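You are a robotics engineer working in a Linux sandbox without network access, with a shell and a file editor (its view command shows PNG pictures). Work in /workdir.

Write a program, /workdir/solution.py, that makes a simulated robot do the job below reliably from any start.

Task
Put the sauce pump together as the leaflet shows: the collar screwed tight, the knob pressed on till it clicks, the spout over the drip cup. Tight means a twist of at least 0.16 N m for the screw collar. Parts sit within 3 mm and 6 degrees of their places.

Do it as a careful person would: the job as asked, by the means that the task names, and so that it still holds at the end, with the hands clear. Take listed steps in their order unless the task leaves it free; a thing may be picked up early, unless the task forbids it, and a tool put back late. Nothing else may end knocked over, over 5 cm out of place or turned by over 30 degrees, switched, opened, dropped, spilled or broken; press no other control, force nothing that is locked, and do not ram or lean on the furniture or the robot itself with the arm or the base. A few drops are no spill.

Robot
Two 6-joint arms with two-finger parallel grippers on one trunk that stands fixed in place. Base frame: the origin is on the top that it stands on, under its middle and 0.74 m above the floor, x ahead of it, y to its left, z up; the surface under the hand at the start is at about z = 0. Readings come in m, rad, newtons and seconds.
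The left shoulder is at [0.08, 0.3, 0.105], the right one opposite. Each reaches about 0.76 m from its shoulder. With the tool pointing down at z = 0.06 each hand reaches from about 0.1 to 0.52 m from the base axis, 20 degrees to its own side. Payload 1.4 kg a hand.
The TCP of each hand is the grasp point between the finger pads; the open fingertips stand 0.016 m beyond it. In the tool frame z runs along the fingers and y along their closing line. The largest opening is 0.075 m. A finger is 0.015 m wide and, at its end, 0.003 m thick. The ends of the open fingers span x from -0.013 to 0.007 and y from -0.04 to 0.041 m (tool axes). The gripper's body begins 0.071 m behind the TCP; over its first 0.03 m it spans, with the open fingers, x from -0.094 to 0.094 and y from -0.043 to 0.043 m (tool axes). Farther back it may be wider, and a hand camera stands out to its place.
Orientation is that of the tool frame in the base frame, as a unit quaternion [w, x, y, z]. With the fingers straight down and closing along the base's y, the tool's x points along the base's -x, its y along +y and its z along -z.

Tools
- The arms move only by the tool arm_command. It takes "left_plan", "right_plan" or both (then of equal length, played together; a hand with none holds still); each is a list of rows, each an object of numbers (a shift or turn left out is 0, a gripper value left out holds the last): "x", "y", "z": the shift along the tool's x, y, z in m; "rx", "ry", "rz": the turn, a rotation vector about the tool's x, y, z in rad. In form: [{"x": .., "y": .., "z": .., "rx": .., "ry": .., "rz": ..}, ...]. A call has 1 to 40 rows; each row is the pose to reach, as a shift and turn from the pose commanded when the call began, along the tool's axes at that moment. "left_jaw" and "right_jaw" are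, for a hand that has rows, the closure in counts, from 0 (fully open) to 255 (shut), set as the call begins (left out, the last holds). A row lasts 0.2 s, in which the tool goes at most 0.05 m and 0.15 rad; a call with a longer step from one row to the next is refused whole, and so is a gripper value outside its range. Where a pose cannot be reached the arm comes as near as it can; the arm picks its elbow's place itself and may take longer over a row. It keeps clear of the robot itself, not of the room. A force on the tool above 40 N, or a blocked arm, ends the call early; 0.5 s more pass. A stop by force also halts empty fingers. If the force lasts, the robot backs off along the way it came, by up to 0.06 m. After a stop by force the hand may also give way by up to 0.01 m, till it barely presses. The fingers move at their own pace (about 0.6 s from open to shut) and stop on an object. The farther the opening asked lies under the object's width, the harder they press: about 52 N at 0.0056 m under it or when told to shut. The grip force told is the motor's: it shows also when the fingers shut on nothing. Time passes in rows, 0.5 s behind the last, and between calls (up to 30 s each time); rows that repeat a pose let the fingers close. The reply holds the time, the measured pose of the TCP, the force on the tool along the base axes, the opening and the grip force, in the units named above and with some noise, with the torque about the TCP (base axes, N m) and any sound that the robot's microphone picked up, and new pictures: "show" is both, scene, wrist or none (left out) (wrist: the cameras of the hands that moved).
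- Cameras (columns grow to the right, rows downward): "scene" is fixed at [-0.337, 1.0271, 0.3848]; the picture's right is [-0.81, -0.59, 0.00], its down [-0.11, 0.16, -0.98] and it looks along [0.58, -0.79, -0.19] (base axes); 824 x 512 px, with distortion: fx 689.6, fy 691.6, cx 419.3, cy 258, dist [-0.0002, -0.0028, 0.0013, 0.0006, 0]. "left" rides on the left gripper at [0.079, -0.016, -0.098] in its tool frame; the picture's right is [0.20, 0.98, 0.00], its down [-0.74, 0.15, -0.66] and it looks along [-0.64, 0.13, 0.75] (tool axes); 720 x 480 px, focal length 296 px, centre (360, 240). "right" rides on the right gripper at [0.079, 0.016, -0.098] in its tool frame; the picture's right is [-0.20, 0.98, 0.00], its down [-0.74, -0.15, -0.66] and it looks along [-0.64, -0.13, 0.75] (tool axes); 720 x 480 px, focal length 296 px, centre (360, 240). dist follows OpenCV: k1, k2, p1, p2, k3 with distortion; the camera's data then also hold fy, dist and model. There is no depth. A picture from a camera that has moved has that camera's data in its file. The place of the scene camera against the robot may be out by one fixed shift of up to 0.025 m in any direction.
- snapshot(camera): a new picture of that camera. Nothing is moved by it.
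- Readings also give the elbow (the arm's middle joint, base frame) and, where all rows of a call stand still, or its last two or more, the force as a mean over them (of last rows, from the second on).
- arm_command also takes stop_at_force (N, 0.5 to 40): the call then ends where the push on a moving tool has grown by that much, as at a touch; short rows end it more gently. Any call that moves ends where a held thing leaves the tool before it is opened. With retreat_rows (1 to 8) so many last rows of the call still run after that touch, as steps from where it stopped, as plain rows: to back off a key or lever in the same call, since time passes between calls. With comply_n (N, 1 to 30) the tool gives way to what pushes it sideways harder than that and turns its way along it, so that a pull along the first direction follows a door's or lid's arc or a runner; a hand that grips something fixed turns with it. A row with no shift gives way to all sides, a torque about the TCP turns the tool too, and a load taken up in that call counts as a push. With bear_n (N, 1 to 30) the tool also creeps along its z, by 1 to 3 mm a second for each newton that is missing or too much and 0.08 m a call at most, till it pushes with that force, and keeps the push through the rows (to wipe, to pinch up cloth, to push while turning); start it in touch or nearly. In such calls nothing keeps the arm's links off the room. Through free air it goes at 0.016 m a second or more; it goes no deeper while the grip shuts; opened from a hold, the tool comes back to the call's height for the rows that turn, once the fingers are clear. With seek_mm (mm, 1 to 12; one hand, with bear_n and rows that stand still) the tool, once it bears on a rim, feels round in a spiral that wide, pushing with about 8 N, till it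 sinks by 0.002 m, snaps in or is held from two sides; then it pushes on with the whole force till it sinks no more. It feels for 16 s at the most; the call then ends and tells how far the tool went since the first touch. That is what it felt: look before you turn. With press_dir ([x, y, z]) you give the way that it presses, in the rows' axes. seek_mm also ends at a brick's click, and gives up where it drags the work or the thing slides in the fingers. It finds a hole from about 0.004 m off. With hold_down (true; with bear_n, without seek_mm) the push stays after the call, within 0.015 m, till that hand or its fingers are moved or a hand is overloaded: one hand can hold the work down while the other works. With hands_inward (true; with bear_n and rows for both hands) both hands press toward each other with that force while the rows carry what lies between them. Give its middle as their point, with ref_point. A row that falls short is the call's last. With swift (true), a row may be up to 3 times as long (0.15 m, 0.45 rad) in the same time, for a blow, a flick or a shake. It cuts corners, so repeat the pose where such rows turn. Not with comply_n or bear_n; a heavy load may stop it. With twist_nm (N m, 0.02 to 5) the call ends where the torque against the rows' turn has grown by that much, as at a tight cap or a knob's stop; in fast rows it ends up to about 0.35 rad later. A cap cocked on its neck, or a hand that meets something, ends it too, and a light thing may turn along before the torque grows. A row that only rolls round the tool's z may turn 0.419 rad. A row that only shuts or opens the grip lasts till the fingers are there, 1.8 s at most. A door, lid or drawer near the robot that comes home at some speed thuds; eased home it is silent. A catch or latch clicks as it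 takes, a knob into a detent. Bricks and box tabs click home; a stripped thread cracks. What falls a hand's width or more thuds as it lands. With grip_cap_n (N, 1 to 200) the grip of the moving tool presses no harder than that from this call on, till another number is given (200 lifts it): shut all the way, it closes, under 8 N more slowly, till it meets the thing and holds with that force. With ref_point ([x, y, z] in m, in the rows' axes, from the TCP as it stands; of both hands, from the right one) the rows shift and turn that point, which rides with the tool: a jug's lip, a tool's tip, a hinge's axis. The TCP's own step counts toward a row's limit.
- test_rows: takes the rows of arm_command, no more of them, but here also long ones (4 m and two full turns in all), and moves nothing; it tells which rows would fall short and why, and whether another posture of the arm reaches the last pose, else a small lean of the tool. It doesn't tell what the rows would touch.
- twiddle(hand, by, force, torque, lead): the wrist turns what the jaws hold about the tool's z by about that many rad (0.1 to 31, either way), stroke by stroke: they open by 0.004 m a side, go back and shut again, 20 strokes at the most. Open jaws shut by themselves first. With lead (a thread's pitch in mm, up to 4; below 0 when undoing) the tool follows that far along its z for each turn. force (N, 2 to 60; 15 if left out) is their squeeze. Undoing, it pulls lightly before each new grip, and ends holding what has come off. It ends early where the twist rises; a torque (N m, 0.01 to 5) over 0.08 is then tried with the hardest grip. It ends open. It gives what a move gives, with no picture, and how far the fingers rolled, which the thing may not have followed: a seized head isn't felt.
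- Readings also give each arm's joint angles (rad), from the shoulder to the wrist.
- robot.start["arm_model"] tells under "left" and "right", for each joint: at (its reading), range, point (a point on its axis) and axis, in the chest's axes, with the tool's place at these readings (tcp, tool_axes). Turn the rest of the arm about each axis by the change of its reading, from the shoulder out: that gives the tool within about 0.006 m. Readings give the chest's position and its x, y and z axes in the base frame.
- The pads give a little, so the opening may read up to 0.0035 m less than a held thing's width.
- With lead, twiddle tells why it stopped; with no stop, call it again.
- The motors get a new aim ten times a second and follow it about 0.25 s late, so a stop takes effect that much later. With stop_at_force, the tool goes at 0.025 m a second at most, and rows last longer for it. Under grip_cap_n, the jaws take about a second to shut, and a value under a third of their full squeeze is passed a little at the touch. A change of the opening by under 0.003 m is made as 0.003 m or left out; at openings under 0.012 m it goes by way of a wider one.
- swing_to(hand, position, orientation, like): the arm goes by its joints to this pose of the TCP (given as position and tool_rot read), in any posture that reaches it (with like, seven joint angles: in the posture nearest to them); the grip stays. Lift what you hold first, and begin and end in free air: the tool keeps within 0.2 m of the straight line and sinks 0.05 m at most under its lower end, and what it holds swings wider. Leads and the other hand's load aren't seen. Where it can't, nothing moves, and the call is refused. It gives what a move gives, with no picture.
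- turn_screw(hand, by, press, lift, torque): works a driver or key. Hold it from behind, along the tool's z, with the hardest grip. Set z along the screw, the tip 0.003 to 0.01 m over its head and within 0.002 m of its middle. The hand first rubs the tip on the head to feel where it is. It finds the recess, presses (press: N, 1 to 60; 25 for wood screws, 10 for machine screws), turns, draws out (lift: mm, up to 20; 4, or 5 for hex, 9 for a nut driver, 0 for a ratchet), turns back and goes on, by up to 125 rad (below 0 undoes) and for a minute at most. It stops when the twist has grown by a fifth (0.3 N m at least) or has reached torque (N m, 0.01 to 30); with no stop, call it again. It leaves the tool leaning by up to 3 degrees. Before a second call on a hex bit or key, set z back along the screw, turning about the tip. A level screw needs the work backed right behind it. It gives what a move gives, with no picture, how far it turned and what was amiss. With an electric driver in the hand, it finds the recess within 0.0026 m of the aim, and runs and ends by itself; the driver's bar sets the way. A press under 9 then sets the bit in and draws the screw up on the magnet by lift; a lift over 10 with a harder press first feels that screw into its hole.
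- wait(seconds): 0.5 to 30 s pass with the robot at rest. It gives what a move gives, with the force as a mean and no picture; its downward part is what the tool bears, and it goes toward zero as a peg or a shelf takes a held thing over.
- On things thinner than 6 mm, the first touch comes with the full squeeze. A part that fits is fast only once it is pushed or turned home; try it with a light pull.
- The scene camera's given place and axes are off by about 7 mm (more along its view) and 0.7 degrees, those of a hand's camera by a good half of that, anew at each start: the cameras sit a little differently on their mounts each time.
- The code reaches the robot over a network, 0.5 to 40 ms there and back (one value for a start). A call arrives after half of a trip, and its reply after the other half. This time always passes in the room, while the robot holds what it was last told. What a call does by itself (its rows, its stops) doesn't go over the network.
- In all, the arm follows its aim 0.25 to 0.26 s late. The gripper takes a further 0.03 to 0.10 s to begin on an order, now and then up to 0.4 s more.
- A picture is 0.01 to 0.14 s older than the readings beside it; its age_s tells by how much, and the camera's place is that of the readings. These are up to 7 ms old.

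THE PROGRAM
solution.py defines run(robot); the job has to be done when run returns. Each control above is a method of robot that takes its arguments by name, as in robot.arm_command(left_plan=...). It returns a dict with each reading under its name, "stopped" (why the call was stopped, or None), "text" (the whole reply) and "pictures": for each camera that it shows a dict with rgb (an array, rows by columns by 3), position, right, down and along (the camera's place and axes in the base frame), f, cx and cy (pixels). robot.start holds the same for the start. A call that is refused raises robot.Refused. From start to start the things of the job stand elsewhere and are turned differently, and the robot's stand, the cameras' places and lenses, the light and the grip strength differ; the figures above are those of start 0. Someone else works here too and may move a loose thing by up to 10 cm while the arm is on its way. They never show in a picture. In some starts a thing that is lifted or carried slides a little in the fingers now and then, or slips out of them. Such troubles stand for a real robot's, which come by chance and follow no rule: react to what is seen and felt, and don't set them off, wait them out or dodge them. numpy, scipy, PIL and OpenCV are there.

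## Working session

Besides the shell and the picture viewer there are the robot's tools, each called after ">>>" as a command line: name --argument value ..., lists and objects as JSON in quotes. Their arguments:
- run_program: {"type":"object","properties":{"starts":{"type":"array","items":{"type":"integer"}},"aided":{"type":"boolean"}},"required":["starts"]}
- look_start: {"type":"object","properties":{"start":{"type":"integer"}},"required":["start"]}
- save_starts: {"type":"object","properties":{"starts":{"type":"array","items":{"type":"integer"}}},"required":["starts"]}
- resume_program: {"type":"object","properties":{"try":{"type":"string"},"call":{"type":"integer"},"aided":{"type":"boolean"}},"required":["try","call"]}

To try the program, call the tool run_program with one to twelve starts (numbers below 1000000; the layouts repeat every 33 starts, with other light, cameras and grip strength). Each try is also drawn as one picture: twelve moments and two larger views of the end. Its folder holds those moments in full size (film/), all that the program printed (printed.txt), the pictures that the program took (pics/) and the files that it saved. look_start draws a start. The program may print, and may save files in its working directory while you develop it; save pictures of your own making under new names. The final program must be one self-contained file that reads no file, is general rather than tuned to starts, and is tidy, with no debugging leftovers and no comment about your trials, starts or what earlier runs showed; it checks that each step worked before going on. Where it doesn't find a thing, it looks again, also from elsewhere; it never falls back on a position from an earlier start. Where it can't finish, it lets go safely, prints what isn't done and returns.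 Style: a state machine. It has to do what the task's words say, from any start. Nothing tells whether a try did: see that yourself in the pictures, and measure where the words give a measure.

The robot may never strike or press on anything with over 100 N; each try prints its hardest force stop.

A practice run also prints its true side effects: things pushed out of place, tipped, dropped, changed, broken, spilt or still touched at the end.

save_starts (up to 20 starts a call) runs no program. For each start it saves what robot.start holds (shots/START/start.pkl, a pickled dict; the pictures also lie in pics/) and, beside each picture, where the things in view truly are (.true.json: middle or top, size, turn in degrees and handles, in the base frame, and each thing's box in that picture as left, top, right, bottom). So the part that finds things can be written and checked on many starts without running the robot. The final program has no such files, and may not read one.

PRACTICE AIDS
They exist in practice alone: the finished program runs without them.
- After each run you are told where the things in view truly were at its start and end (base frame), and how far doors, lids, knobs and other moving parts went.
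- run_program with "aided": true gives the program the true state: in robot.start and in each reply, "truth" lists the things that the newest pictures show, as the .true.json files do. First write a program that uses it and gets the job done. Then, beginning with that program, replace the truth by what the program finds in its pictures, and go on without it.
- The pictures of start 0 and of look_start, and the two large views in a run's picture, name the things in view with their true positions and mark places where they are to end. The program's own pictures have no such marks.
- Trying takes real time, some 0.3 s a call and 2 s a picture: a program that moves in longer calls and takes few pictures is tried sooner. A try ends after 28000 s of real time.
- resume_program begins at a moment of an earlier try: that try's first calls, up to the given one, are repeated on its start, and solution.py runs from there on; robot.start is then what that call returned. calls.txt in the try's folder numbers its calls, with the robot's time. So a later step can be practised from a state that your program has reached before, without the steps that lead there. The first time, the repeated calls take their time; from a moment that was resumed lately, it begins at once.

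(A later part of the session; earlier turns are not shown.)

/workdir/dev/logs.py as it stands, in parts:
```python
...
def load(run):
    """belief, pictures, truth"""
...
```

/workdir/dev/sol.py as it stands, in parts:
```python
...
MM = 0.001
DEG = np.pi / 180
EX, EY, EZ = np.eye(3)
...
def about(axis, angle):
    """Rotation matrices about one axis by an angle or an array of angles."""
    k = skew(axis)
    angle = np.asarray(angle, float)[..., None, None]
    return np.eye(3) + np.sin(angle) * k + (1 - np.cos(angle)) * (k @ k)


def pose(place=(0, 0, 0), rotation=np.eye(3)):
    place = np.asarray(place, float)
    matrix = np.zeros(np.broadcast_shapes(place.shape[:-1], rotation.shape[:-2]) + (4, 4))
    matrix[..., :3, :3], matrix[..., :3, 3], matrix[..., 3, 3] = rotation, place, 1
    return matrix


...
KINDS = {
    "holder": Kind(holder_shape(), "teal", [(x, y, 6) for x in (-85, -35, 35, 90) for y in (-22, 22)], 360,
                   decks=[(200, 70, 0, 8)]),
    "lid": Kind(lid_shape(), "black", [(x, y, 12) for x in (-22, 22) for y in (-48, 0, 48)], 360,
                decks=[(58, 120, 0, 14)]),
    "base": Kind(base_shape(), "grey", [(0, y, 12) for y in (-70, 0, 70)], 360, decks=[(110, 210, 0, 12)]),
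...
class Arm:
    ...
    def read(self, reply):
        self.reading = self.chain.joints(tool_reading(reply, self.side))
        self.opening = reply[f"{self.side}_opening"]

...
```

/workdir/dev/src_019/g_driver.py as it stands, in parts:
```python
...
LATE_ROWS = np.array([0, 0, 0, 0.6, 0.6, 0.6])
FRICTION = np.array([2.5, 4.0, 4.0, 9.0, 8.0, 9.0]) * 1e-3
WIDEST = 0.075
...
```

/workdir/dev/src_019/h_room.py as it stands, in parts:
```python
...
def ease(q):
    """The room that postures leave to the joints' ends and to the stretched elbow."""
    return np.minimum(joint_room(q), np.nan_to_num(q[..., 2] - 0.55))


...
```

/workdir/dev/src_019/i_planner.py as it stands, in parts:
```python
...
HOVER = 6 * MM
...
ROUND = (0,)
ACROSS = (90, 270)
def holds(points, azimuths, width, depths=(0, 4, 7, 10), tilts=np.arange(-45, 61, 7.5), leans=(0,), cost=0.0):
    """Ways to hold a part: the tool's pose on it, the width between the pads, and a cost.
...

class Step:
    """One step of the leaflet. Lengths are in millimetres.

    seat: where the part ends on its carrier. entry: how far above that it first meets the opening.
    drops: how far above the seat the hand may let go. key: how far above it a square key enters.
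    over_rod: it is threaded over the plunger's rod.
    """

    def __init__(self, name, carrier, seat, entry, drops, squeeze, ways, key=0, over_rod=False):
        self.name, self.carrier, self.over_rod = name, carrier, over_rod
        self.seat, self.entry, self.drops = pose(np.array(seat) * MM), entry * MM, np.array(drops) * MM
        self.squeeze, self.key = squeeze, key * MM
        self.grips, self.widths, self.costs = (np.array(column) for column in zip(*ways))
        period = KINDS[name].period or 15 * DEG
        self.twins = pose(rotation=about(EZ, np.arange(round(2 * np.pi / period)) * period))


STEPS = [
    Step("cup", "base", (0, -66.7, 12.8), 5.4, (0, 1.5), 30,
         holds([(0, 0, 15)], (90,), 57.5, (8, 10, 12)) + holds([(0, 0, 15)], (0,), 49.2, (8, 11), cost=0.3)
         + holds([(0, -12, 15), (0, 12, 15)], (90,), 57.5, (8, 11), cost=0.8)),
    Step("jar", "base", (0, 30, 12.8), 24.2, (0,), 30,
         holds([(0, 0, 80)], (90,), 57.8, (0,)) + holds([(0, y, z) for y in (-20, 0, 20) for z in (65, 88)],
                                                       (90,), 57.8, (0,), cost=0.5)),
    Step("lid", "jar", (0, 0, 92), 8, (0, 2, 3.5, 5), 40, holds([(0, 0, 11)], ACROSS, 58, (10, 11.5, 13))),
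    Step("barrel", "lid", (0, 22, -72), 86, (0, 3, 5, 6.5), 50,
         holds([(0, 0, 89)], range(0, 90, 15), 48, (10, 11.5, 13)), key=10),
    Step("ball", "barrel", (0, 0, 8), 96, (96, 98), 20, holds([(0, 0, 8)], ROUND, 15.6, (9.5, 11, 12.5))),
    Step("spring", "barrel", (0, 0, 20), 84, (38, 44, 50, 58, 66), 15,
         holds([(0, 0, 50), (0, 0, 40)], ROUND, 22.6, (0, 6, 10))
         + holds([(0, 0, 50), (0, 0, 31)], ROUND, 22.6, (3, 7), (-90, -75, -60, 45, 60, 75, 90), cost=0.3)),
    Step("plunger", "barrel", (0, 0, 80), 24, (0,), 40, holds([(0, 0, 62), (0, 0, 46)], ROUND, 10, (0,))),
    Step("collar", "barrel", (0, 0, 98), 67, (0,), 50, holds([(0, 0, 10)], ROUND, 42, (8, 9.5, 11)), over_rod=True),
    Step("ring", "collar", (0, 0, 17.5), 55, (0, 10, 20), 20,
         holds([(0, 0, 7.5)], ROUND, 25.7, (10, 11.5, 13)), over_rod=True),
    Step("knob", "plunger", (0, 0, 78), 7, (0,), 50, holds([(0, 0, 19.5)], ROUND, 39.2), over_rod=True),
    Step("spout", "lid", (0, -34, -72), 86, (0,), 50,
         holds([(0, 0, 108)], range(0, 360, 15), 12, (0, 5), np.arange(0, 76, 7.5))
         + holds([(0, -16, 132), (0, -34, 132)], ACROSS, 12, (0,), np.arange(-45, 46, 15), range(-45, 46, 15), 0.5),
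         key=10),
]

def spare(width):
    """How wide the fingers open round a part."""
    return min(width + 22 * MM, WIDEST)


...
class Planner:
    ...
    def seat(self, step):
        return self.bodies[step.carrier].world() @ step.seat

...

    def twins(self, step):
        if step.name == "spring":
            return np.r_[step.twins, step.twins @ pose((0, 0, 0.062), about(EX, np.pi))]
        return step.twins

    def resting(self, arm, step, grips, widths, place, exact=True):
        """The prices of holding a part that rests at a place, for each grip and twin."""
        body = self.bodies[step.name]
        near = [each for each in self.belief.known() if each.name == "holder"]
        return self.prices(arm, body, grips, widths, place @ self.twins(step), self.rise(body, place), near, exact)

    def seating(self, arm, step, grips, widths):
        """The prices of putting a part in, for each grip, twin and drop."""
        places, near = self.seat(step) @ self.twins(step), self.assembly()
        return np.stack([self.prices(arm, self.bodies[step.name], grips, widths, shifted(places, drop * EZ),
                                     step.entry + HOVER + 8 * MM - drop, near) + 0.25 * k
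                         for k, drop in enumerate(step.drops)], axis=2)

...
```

```bash
cd /workdir; ls runs | tail -30; ls runs/019_start3 | head; cat dev/logs.py; cat dev/t_plan.py; python - <<'E'
import pickle,glob
for d in sorted(glob.glob('/workdir/runs/01[6-9]*')):
    try: f=open(d+'/log.pkl','rb')
    except: continue
    n=0
    while True:
        try: name,k,r=pickle.load(f)
        except EOFError: break
        t=r.get('text','')
        for l in t.splitlines():
            if any(w in l for w in ('sound','click','thud','heard')): print(d[-12:],n,l[:200],[x for x in r if 'sound' in x or 'hear' in x])
        if r.get('stopped'): print(d[-12:],n,'STOP',r['stopped'])
        n+=1
E
```

```text
005_start0
006_start4
007_start10
008_start0
008_start10
008_start3
009_start10
010_start10
011_start10
012_start10
013_start10
014_start0
014_start1
014_start11
014_start14
014_start20
014_start22
014_start25
014_start28
014_start31
014_start5
014_start7
014_start8
015_start9
016_start10
017_start10
018_start10
019_start10
019_start14
019_start3
calls.txt
film
film.png
log.pkl
looks.pkl
pics
printed.txt
solution.py
states.pkl
import pickle,glob,json,os,sys,time
from sol import *
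np.set_printoptions(precision=2,suppress=True,linewidth=170)
cv2.setNumThreads(1)
def read(run):
    f=open(f'/workdir/runs/{run}/log.pkl','rb');out=[]
    while True:
        try: out.append(pickle.load(f))
        except EOFError: return out
def rgb(path): return cv2.imread(path)[...,::-1].copy()
def tpose(t):
    return upright(t['centre'][0],t['centre'][1],t['foot_top_z'][0],t['yaw']*DEG)
def load(run):
    """belief, pictures, truth"""
    L=read(run);st=L[0][2];B=Belief(st);files=sorted(f for f in glob.glob(f'/workdir/runs/{run}/pics/*.png'))
    files=[f for f in files if not os.path.basename(f).startswith('000')]
    P=[];T={};k=0
    for name,kw,r in L:
        for t in r.get('truth') or []: T.setdefault(t['name'].split()[-1],t)
        if 'left_position' in r:
            for a in B.arms.values(): a.read(r)
        if name=='snapshot':
            s=kw['camera'];d=dict(r['pictures'][s]);assert files[k].endswith(s+'.png'),files[k];d['rgb']=rgb(files[k]);k+=1
            P.append(Picture(d,B.arms[s]))
    return B,P,T
def draw(im,pic,camera,body,col=(0,255,0),scale=1,screens=(),origin=(0,0)):
    e=Edges(pic,camera,body.shape,body.world(),list(screens),2.5/scale*2)
    for x,y in (e.pixels+.5-origin)*scale: cv2.circle(im,(int(x*4-2),int(y*4-2)),3,col,-1,cv2.LINE_AA,2)
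def bright(pic):
    im=pic.rgb[...,::-1].copy();return cv2.convertScaleAbs(im,alpha=140/np.median(im[:150]))
def truth_pose(name,T):
    t=T[name];c=np.array(t['centre']);yaw=t['yaw']*DEG;z=t['foot_top_z'][0]
    if name=='spout':
        if t['tilt']<10:
            p=tpose(t)@pose([0,.0295,0]);p[2,3]=z+.002 if z>.003 else z;return p
    if name=='ball': return pose(c-.008*EZ)
    if name=='spring' and t['tilt']>45:
        return None
    return tpose(t)
def fitted():
    return {**pickle.load(open('/workdir/dev/fit2_a.pkl','rb')),**pickle.load(open('/workdir/dev/fit2_b.pkl','rb'))}
def crop(pic,camera,body,size,scale,over=True,screens=()):
    c=pic.project(moved(inverse(camera)@body.world(),body.shape.middle[None]))[0];o=np.clip(c-size/2,0,pic.size-size).astype(int)
    im=cv2.resize(bright(pic)[o[1]:o[1]+size,o[0]:o[0]+size],None,fx=scale,fy=scale,interpolation=cv2.INTER_CUBIC)
    if over: draw(im,pic,camera,body,scale=scale,origin=o,screens=screens)
    return im
class Run:
    """saved looks of a run"""
    def __init__(s,run):
        s.dir=glob.glob(f'/workdir/runs/{run}*')[0];s.L=read(os.path.basename(s.dir));s.looks={};f=open(s.dir+'/looks.pkl','rb')
        while True:
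            try: x=pickle.load(f);s.looks[x[0]]=x
            except EOFError: break
        st=dict(s.L[0][2]);s.B=Belief(st)
        F=sorted(glob.glob(s.dir+'/pics/*.png'),key=lambda p:int(os.path.basename(p).split('_')[0]))[3:];s.F=dict(zip([k for k,x in enumerate(s.L) if x[0]=='snapshot'],F))
    def at(s,n,after=False):
        _,side,wanted,before,aft=s.looks[n];B=s.B;cov,err,bodies,arms=aft if after else before
        B.restore((before[0].astype(float),err,[(B.bodies.get(c) or B.arms.get(c),p) for c,p in bodies]))
        for a,x in zip(B.arms.values(),arms): a.reading,a.opening,a.aim,a.sag,a.sides=x
        d=dict(s.L[n][2]['pictures'][side],rgb=rgb(s.F[n]))
        return B,Picture(d,B.arms[side]),wanted
    def truth(s,n): return {t['name'].split()[-1]:t for t in s.L[n][2].get('truth') or []}
    def show(s,n,name=None,size=240,scale=2,over=True,after=True,gain=1.,gamma=1.):
        B,pic,w=s.at(n,after);arm=pic.arm;cam=arm.camera_at(arm.joints());b=B.bodies[name or w[0]]
        im=crop(pic,cam,b,size,scale,False);im=np.uint8(255*np.clip(im/255*gain,0,1)**gamma)
        c=pic.project(moved(inverse(cam)@b.world(),b.shape.middle[None]))[0];o=np.clip(c-size/2,0,pic.size-size).astype(int)
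        if over:
            for x in B.known():
                if x.name!='leaflet': draw(im,pic,cam,x,(0,255,0) if x is b else (0,200,255),scale,B.screens(pic,arm.world(),x),o)
        cv2.putText(im,str(n),(4,16),0,.55,(255,255,255),1);return im
def grid(ims,cols,path='/tmp/v/a.jpg'):
    ims=ims+[ims[0]*0]*(-len(ims)%cols);cv2.imwrite(path,np.vstack([np.hstack(ims[k:k+cols]) for k in range(0,len(ims),cols)]),[1,88])
from logs import *
A=pickle.load(open('layouts.pkl','rb'))
def setup(s):
    T=A[s];B=Belief(pickle.load(open(f'/workdir/shots/{s}/start.pkl','rb')))
    for n,b in B.bodies.items():
        if n in T:
            p=truth_pose(n,T)
            if p is None: p=upright(*T[n]['centre'][:2],0,T[n]['yaw']*DEG)@b.kind.rests[1]
            B.put(b,None,p,spread(1,1))
    R=Room(B);R.open_up();return B,R,Planner(B,R)
if __name__=='__main__':
  for s in map(int,sys.argv[1:]):
    B,R,P=setup(s);out=[];t=time.time()
    if not B.bodies['base'].known(): continue
    for st in STEPS:
        b=B.bodies[st.name]
        if b.known() and (st.name!='spout' or B.bodies['holder'].known()):
            pl=P.plans(st)
            if pl:
                p=pl[0];tilt=np.arctan2(-p.grip[2,0],-p.grip[2,2])/DEG
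                out.append('%s %s%.1f/%d%s'%(st.name[:3],p.arm.side[0],p.cost,tilt,'*' if p.relay is not None else ''))
            else: out.append(st.name[:3]+' NONE')
        B.put(b,B.bodies[st.carrier],st.seat,spread(1,1))
    print(s,'%ds'%(time.time()-t),' '.join(out),flush=True)
/017_start10 22 STOP stopped in row 2 (left hand): the force on the tool passed its limit at 48 N (the readings are from after the stop); the commanded pose is now the measured one
/018_start10 19 STOP stopped in row 3 (left hand): the force on the tool passed its limit at 42 N (the readings are from after the stop); the commanded pose is now the measured one
/019_start10 261 STOP stopped in row 1 (left hand): the held thing left the tool; the commanded pose is now the measured one
/019_start14 241 heard: thud ['heard']
/019_start14 314 heard: thud, thud ['heard']
/019_start14 553 heard: thud ['heard']
s/019_start3 233 heard: thud ['heard']
```

View /workdir/runs/019_start3/film.png

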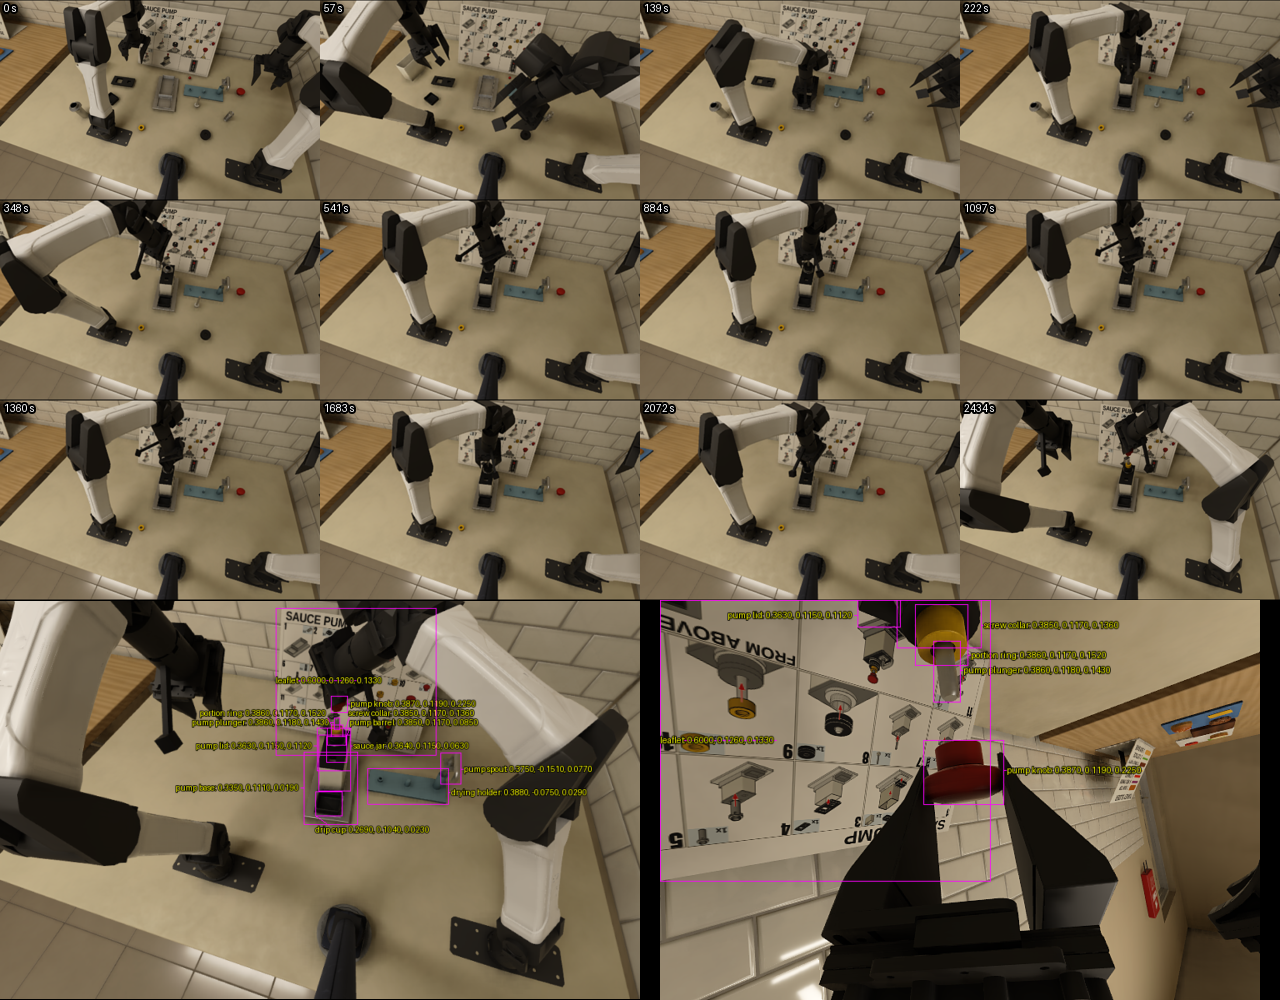

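```bash
cd /workdir/dev; cp -r src src_019b; python - <<'E'
import re
def sub(f,a,b,n=1):
    s=open('src/'+f).read();assert s.count(a)>=1,(f,a);open('src/'+f,'w').write(s.replace(a,b) if n==0 else s.replace(a,b,n))
sub('g_driver.py','FRICTION = np.array([2.5, 4.0, 4.0, 9.0, 8.0, 9.0]) * 1e-3','FRICTION = np.array([0.8, 2.8, 1.8, 9.0, 8.0, 9.0]) * 1e-3')
sub('h_room.py','np.nan_to_num(q[..., 2] - 0.55))','np.nan_to_num(q[..., 2] - 0.6) / 2.5)')
s=open('src/i_planner.py').read()
a=s.index('class Step:');b=s.index('def spare(')
s=s[:a]+'''class Step:
    """One step of the leaflet. Lengths are in millimetres; heights count from the part's seat.

    seat: where the part ends on its carrier. gates: the heights at which it meets a narrow opening.
    drops: the heights at which the hand may let go. rest: the height at which it first bears.
    over_rod: it is threaded over the plunger's rod, whose tip is the first gate.
    """

    def __init__(self, name, carrier, seat, gates, drops, squeeze, ways, rest=0.0, over_rod=False):
        self.name, self.carrier, self.over_rod, self.squeeze = name, carrier, over_rod, squeeze
        self.seat, self.rest = pose(np.array(seat) * MM), rest * MM
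        self.gates, self.drops = np.array(gates) * MM, np.array(drops) * MM
        self.grips, self.widths, self.costs = (np.array(column) for column in zip(*ways))
        period = KINDS[name].period or 15 * DEG
        self.twins = pose(rotation=about(EZ, np.arange(round(2 * np.pi / period)) * period))
        if name == "spring":
            self.twins = np.r_[self.twins, self.twins @ pose((0, 0, 0.062), about(EX, np.pi))]


STEPS = [
    Step("cup", "base", (0, -66.7, 12.8), [5.4], (0, 1.5), 30,
         holds([(0, 0, 15)], (90,), 58, (8, 10, 12)) + holds([(0, 0, 15)], (0,), 49.6, (8, 11), cost=0.3)
         + holds([(0, -12, 15), (0, 12, 15)], (90,), 58, (8, 11), cost=0.8)),
    Step("jar", "base", (0, 30, 12.8), [24.2], (0,), 30,
         holds([(0, 0, 80)], (90,), 58, (0,))
         + holds([(0, y, z) for y in (-20, 0, 20) for z in (65, 88)], (90,), 58, (0,), cost=0.5)),
    Step("lid", "jar", (0, 0, 92), [8], (0, 2, 3.5, 5), 40, holds([(0, 0, 11)], ACROSS, 58, (10, 11.5, 13))),
    Step("barrel", "lid", (0, 22, -72), [86, 10], (0, 3, 5, 6.5), 50,
         holds([(0, 0, 89)], range(0, 90, 15), 48, (10, 11.5, 13))),
    Step("ball", "barrel", (0, 0, 3), [101], (101, 103), 20, holds([(0, 0, 8)], ROUND, 15.6, (9.5, 11, 12.5))),
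    Step("spring", "barrel", (0, 0, 5), [99], (56, 62, 68, 74, 81), 15,
         holds([(0, 0, 50), (0, 0, 40)], ROUND, 22.6, (0, 6, 10))
         + holds([(0, 0, 50), (0, 0, 31)], ROUND, 22.6, (3, 7), (-90, -75, -60, 45, 60, 75, 90), cost=0.3)),
    Step("plunger", "barrel", (0, 0, 67.4), [36.6], (3, 8, 14), 40,
         holds([(0, 0, 70), (0, 0, 60), (0, 0, 50)], ROUND, 10, (0,))),
    Step("collar", "barrel", (0, 0, 93.7), [58.7, 46], (0,), 50, holds([(0, 0, 11)], ROUND, 42, (8, 9.5, 11)),
         rest=8.8, over_rod=True),
    Step("ring", "collar", (0, 0, 18.2), [40.5], (0, 10, 20), 20,
         holds([(0, 0, 7.5)], ROUND, 25.8, (10, 11.5, 13)), over_rod=True),
    Step("knob", "plunger", (0, 0, 76), [9], (0,), 50, holds([(0, 0, 18.5)], ROUND, 39.6), rest=6, over_rod=True),
    Step("spout", "lid", (0, -34, -72), [86, 10], (0,), 50,
         holds([(0, 0, 108)], range(0, 360, 15), 12, (0, 5), np.arange(0, 76, 7.5))
         + holds([(0, -16, 132), (0, -34, 132)], ACROSS, 12, (0,), np.arange(-45, 46, 15), range(-45, 46, 15), 0.5)),
]


'''+s[b:]
s=s.replace('''    def twins(self, step):
        if step.name == "spring":
            return np.r_[step.twins, step.twins @ pose((0, 0, 0.062), about(EX, np.pi))]
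        return step.twins

''','').replace('self.twins(step)','step.twins').replace('step.entry + HOVER','step.gates[0] + HOVER')
open('src/i_planner.py','w').write(s)
E
python mk.py; cat t_why.py; OMP_NUM_THREADS=1 python t_plan.py $(seq 0 15) > /tmp/p0.txt & OMP_NUM_THREADS=1 python t_plan.py $(seq 16 31) > /tmp/p1.txt; wait; cat /tmp/p0.txt /tmp/p1.txt
```

```text
from t_plan import *
for s,name in [(6,'cup'),(9,'cup'),(14,'cup'),(22,'cup'),(11,'ball'),(14,'ball'),(22,'spring')]:
    B,R,P=setup(s)
    for st in STEPS:
        b=B.bodies[st.name]
        if st.name==name: break
        B.put(b,B.bodies[st.carrier],st.seat,spread(1,1))
    c=b.world()[:3,3]
    print(s,name,A[s][name]['centre'],A[s][name]['yaw'],[(o.name,int(1e3*o.shape.distance(moved(inverse(o.world()),c[None]))[0])) for o in B.known() if o is not b and o.shape.distance(moved(inverse(o.world()),c[None]))[0]<.1])
    for arm in B.arms.values():
        k=np.isfinite(P.fitting(arm,st));g,w=st.grips[k],st.widths[k]
        r=P.resting(arm,st,g,w,b.world(),False);e=P.resting(arm,st,g,w,b.world());p=P.seating(arm,st,g,w)
        i,j=np.nonzero(np.isfinite(r));msg=''
        if len(i):
            q=arm.joints_for((b.world()@P.twins(st))[j]@g[i]);cl=R.clearances(arm,q,spare(w[0]),None,[B.bodies['holder']],[b],True);ok=cl[0]>MM
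            msg='best far %.1f (close ok %d)'%(1e3*cl[1][ok].max() if ok.any() else -99,ok.sum())
        print('   ',arm.side,k.sum(),'ik',np.isfinite(r).sum(),'clear',np.isfinite(e).sum(),'seat',np.isfinite(p).sum(),msg)
0 8s cup l1.4/7 jar l0.0/7 lid l5.2/7* bar l1.7/22 bal l1.1/14 spr l3.8/-45 plu r0.6/29 col r1.3/29 rin r1.8/29 kno l0.4/22 spo r6.9/29*
1 8s cup r0.7/0 jar l0.3/14 lid l2.2/-14 bar r3.0/45 bal r3.4/22 spr l0.8/22 plu l0.5/29 col l0.9/22 rin l2.0/29 kno r1.0/29 spo r1.2/37
2 7s cup l1.0/0 jar l0.1/7 lid l1.8/22 bar l2.0/22 spr r2.6/22 plu r0.3/22 col r2.4/-29 rin l1.7/22 kno l1.3/37 spo r1.4/29
3 7s cup l0.6/0 jar l0.1/7 lid l1.7/14 bar l1.9/22 bal l1.7/22 spr l1.6/37 plu l0.3/22 col l0.9/22 rin l2.3/22 kno r1.6/45 spo r1.9/29
4 8s cup l0.7/0 jar l0.0/7 lid l5.1/0* bar l1.8/22 bal r2.7/-22 spr r0.8/22 plu r0.3/22 col l0.9/22 rin r2.2/22 kno r0.6/29 spo r1.8/15
5 6s cup r1.1/-7 jar r1.1/29 lid l4.9/7* bar r2.2/29 bal r1.5/22 spr r1.8/29 plu r0.5/29 col r1.2/29 rin r1.8/29 kno r0.7/29 spo r2.9/30
6 7s cup NONE jar l0.2/7 lid l2.1/22 bar l1.8/22 spr r2.3/37 plu l0.3/22 col l0.9/22 rin r1.5/22 spo r5.9/14*
7 7s cup l0.7/7 jar l0.3/14 lid l1.4/7 bar l1.7/22 bal l1.1/14 spr l0.7/14 plu l0.2/14 col l2.9/-29 rin l1.4/22 kno l0.4/22 spo l2.8/29
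8 8s cup r0.8/7 jar l0.1/7 lid l3.7/7 bar l1.8/22 bal r1.4/14 spr r0.9/22 plu r0.3/22 col l0.9/22 rin r1.5/22 kno r0.6/22 spo r0.9/29
9 5s cup r3.3/-29 jar r0.0/7 lid r1.6/7 bar r1.8/22 bal r3.6/7 spr r0.7/14 plu r0.5/22 col r1.0/22 rin r2.7/14 kno r0.6/29 spo r1.2/29
10 9s cup l0.7/7 jar l0.1/7 lid l5.1/0* bar l1.8/22 bal l1.7/14 spr l0.9/14 plu r0.3/22 col r2.4/-29 rin r2.3/29 kno l0.3/22 spo r6.1/14*
11 7s cup r0.9/0 jar r0.2/14 lid l3.3/37 bar r2.1/29 bal r3.4/37 spr r1.1/29 plu r0.5/29 col r1.4/29 rin r1.9/29 kno r0.7/29 spo r1.4/29
12 6s cup l0.5/0 jar l0.1/7 lid l1.7/14 bar l2.0/29 bal l1.7/22 spr l0.8/22 plu r1.6/37 col l1.1/22 rin l1.8/22 kno l0.9/29 spo r3.6/30
13 8s cup l0.7/0 jar l0.2/14 lid l1.7/14 bar l1.8/22 bal l2.0/22 spr l1.1/22 plu l0.3/22 col r3.6/45 rin l1.5/22 kno l1.3/22 spo r2.3/29
14 8s cup l1.6/0 jar l0.6/29 lid l1.6/7 bar l1.7/22 bal l1.1/14 spr l0.7/14 plu l0.9/22 col l1.0/22 rin l1.5/22 kno l0.4/22 spo r2.7/14
15 7s cup l0.5/0 jar l0.3/22 lid l1.6/14 bar l1.7/22 bal l1.5/22 plu l1.0/22 col l0.9/22 rin r5.0/0* kno r1.9/45 spo l1.9/29
16 8s cup l0.6/0 jar l0.4/22 lid l2.3/14 bar l1.8/22 bal l2.7/37 spr l1.3/29 plu r0.5/29 col r1.2/29 rin l1.4/22 kno r0.6/29 spo r1.4/29
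17 6s cup l0.6/0 jar l0.1/14 lid l2.1/7 bar l1.7/22 bal l1.1/14 spr l1.1/29 plu l0.3/22 col l1.0/22 kno l0.3/22 spo l2.0/29
18 6s cup r0.9/7 jar l2.8/52 lid r1.5/14 bar l3.3/45 bal r1.8/14 spr r0.7/14 plu r0.3/22 col r0.9/22 rin r2.0/22 spo r0.8/29
19 5s cup r1.4/22 jar l3.6/0* lid r1.8/7 bar r1.7/22 bal r1.2/14 spr r1.0/14 plu r0.2/14 kno l3.0/52 spo r0.8/29
20 7s cup l0.7/0 jar l0.8/29 lid l3.0/-22 bar r2.5/37 bal r1.6/22 spr r1.3/29 plu r0.5/29 col l2.5/45 rin r2.0/29 kno r0.9/29 spo r0.7/29
21 5s cup l0.9/-7 jar l0.1/14 lid l1.7/14 bar l1.7/22 spr l0.9/22 plu l0.4/22 col l2.0/-22 kno r2.1/52 spo l1.7/15
22 7s cup r3.9/22 jar l2.6/7* lid r1.4/7 bar r1.7/22 bal r1.3/14 spr r3.8/-45 plu r0.3/14 col r0.9/22 rin r1.6/22 kno r0.6/22 spo r5.7/0*
23 10s cup l0.8/7 jar l0.4/14 lid l4.8/-22 bar l1.8/22 bal r1.1/14 spr r0.6/14 plu r0.2/14 col r0.9/22 rin r1.5/22 kno r0.8/29 spo r5.3/14*
24 9s cup l0.7/0 jar l1.6/29 lid l1.5/14 bar l1.7/22 bal r5.7/-7* spr l1.0/22 plu l2.0/45 rin l1.5/22 kno l0.3/22 spo l1.9/29
25 8s cup r0.6/0 jar l0.1/7 lid l2.7/29 bar l1.8/22 bal r1.4/22 spr l1.1/22 plu r0.5/29 col l0.9/22 rin l1.4/22 kno l0.8/29 spo r1.4/29
26 7s cup r0.6/0 jar l0.7/22 lid r3.1/37 bal r2.5/-22 spr r0.8/14 plu r0.3/22 col r1.7/22 rin r1.5/22 kno l2.4/45 spo r0.8/29
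27 16s cup l0.6/0 jar l0.8/14 lid l5.1/0* bar l1.7/22 bal l2.2/-22 spr l0.7/14 plu l1.4/-22 col r4.1/0* rin r5.2/0* kno l1.4/37 spo l1.8/15
28 6s cup r1.9/14 jar r0.0/7 lid r2.2/7 bar r1.8/22 bal r1.1/14 spr r0.7/14 plu r0.3/22 col r1.8/14 rin r1.5/22 kno r0.7/29 spo r5.2/14*
29 8s cup l0.8/0 jar l0.1/7 lid l5.1/0* bar l2.1/29 bal l1.7/22 spr r1.8/29 col l0.9/22 rin r1.9/29 kno l0.6/29 spo r1.4/29
30 7s cup r1.0/14 jar r1.5/29 lid l4.6/7* bar r1.7/22 spr r0.7/14 plu r0.2/14 col r0.9/22 rin r1.5/22 kno r0.4/22 spo r0.8/29
31 12s cup l0.9/14 jar l0.7/22 lid l5.0/0* bar l1.7/22 bal l1.7/14 spr l0.7/14 plu l0.2/14 col r5.0/-22* rin l1.5/22 kno l0.4/22 spo l2.0/29
```

```bash
cd /workdir/dev; sed -i "s/P.twins(st)/st.twins/; s/^for s,name in .*/for s,name in [(6,'cup'),(9,'cup'),(22,'cup'),(9,'ball'),(11,'ball'),(24,'ball')]:/" t_why.py; OMP_NUM_THREADS=1 python t_why.py; python - <<'E'
import pickle,numpy as np
A=pickle.load(open('layouts.pkl','rb'))
print([ (s,sorted(set('holder lid base leaflet knob ring ball cup collar jar spout barrel plunger spring'.split())-set(A[s]))) for s in A if len(A[s])<14])
for s in A:
    if 'base' in A[s]: print(s,np.round(A[s]['base']['centre'][:2],2),round(A[s]['base']['yaw']),end=' | ')
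E
```

```text
6 cup [0.173, 0.27, 0.01] 85.0 [('jar', 91), ('barrel', 93)]
    left 135 ik 123 clear 2 seat 55 best far 6.2 (close ok 111)
    right 135 ik 10 clear 0 seat 33 best far -5.5 (close ok 8)
9 cup [0.027, -0.132, 0.01] 127.0 []
    left 135 ik 81 clear 64 seat 0 best far 25.7 (close ok 72)
    right 135 ik 178 clear 131 seat 1 best far 25.7 (close ok 160)
22 cup [0.121, 0.004, 0.01] 32.0 [('barrel', 76)]
    left 135 ik 123 clear 0 seat 0 best far 6.0 (close ok 112)
    right 135 ik 121 clear 3 seat 72 best far 6.9 (close ok 105)
9 ball [0.134, -0.393, 0.008] 68.0 [('base', 39), ('cup', 65), ('collar', 46), ('jar', 91)]
    left 45 ik 10 clear 0 seat 8 best far -99.0 (close ok 0)
    right 45 ik 605 clear 31 seat 176 best far 15.2 (close ok 288)
11 ball [0.478, -0.295, 0.008] 163.0 [('holder', 54), ('base', 99), ('leaflet', 6), ('plunger', 51)]
    left 45 ik 0 clear 0 seat 116 
    right 45 ik 489 clear 1 seat 158 best far 5.9 (close ok 203)
24 ball [0.404, -0.2, 0.008] -58.0 [('holder', 27), ('spout', 48)]
    left 45 ik 75 clear 0 seat 242 best far -29.4 (close ok 1)
    right 45 ik 544 clear 19 seat 43 best far 36.1 (close ok 147)
[(2, ['ball']), (6, ['ball', 'knob']), (7, ['leaflet']), (15, ['spring']), (17, ['ring']), (18, ['knob']), (19, ['collar', 'ring']), (21, ['ball', 'ring']), (24, ['collar']), (26, ['barrel']), (29, ['plunger']), (30, ['ball'])]
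0 [0.37 0.06] 89 | 1 [0.31 0.01] -77 | 2 [0.27 0.  ] -86 | 3 [0.34 0.11] -83 | 4 [0.24 0.05] 68 | 5 [ 0.42 -0.15] -42 | 6 [0.35 0.03] 104 | 7 [0.31 0.28] -91 | 8 [ 0.25 -0.03] -6 | 9 [ 0.23 -0.3 ] -91 | 10 [0.34 0.04] 88 | 11 [ 0.39 -0.08] -6 | 12 [0.23 0.16] 70 | 13 [0.33 0.14] -83 | 14 [0.29 0.19] -91 | 15 [0.3  0.15] -95 | 16 [0.26 0.04] -88 | 17 [0.32 0.15] -88 | 18 [ 0.3  -0.15] -90 | 19 [ 0.26 -0.16] -83 | 20 [ 0.36 -0.03] -76 | 21 [0.32 0.16] -89 | 22 [ 0.33 -0.2 ] 88 | 23 [ 0.22 -0.04] 97 | 24 [0.29 0.18] -84 | 25 [0.28 0.05] -84 | 26 [ 0.26 -0.06] -74 | 27 [0.3  0.19] -85 | 28 [ 0.32 -0.19] 88 | 29 [0.31 0.03] -88 | 30 [ 0.28 -0.2 ] -92 | 31 [0.27 0.22] -85 | 
```

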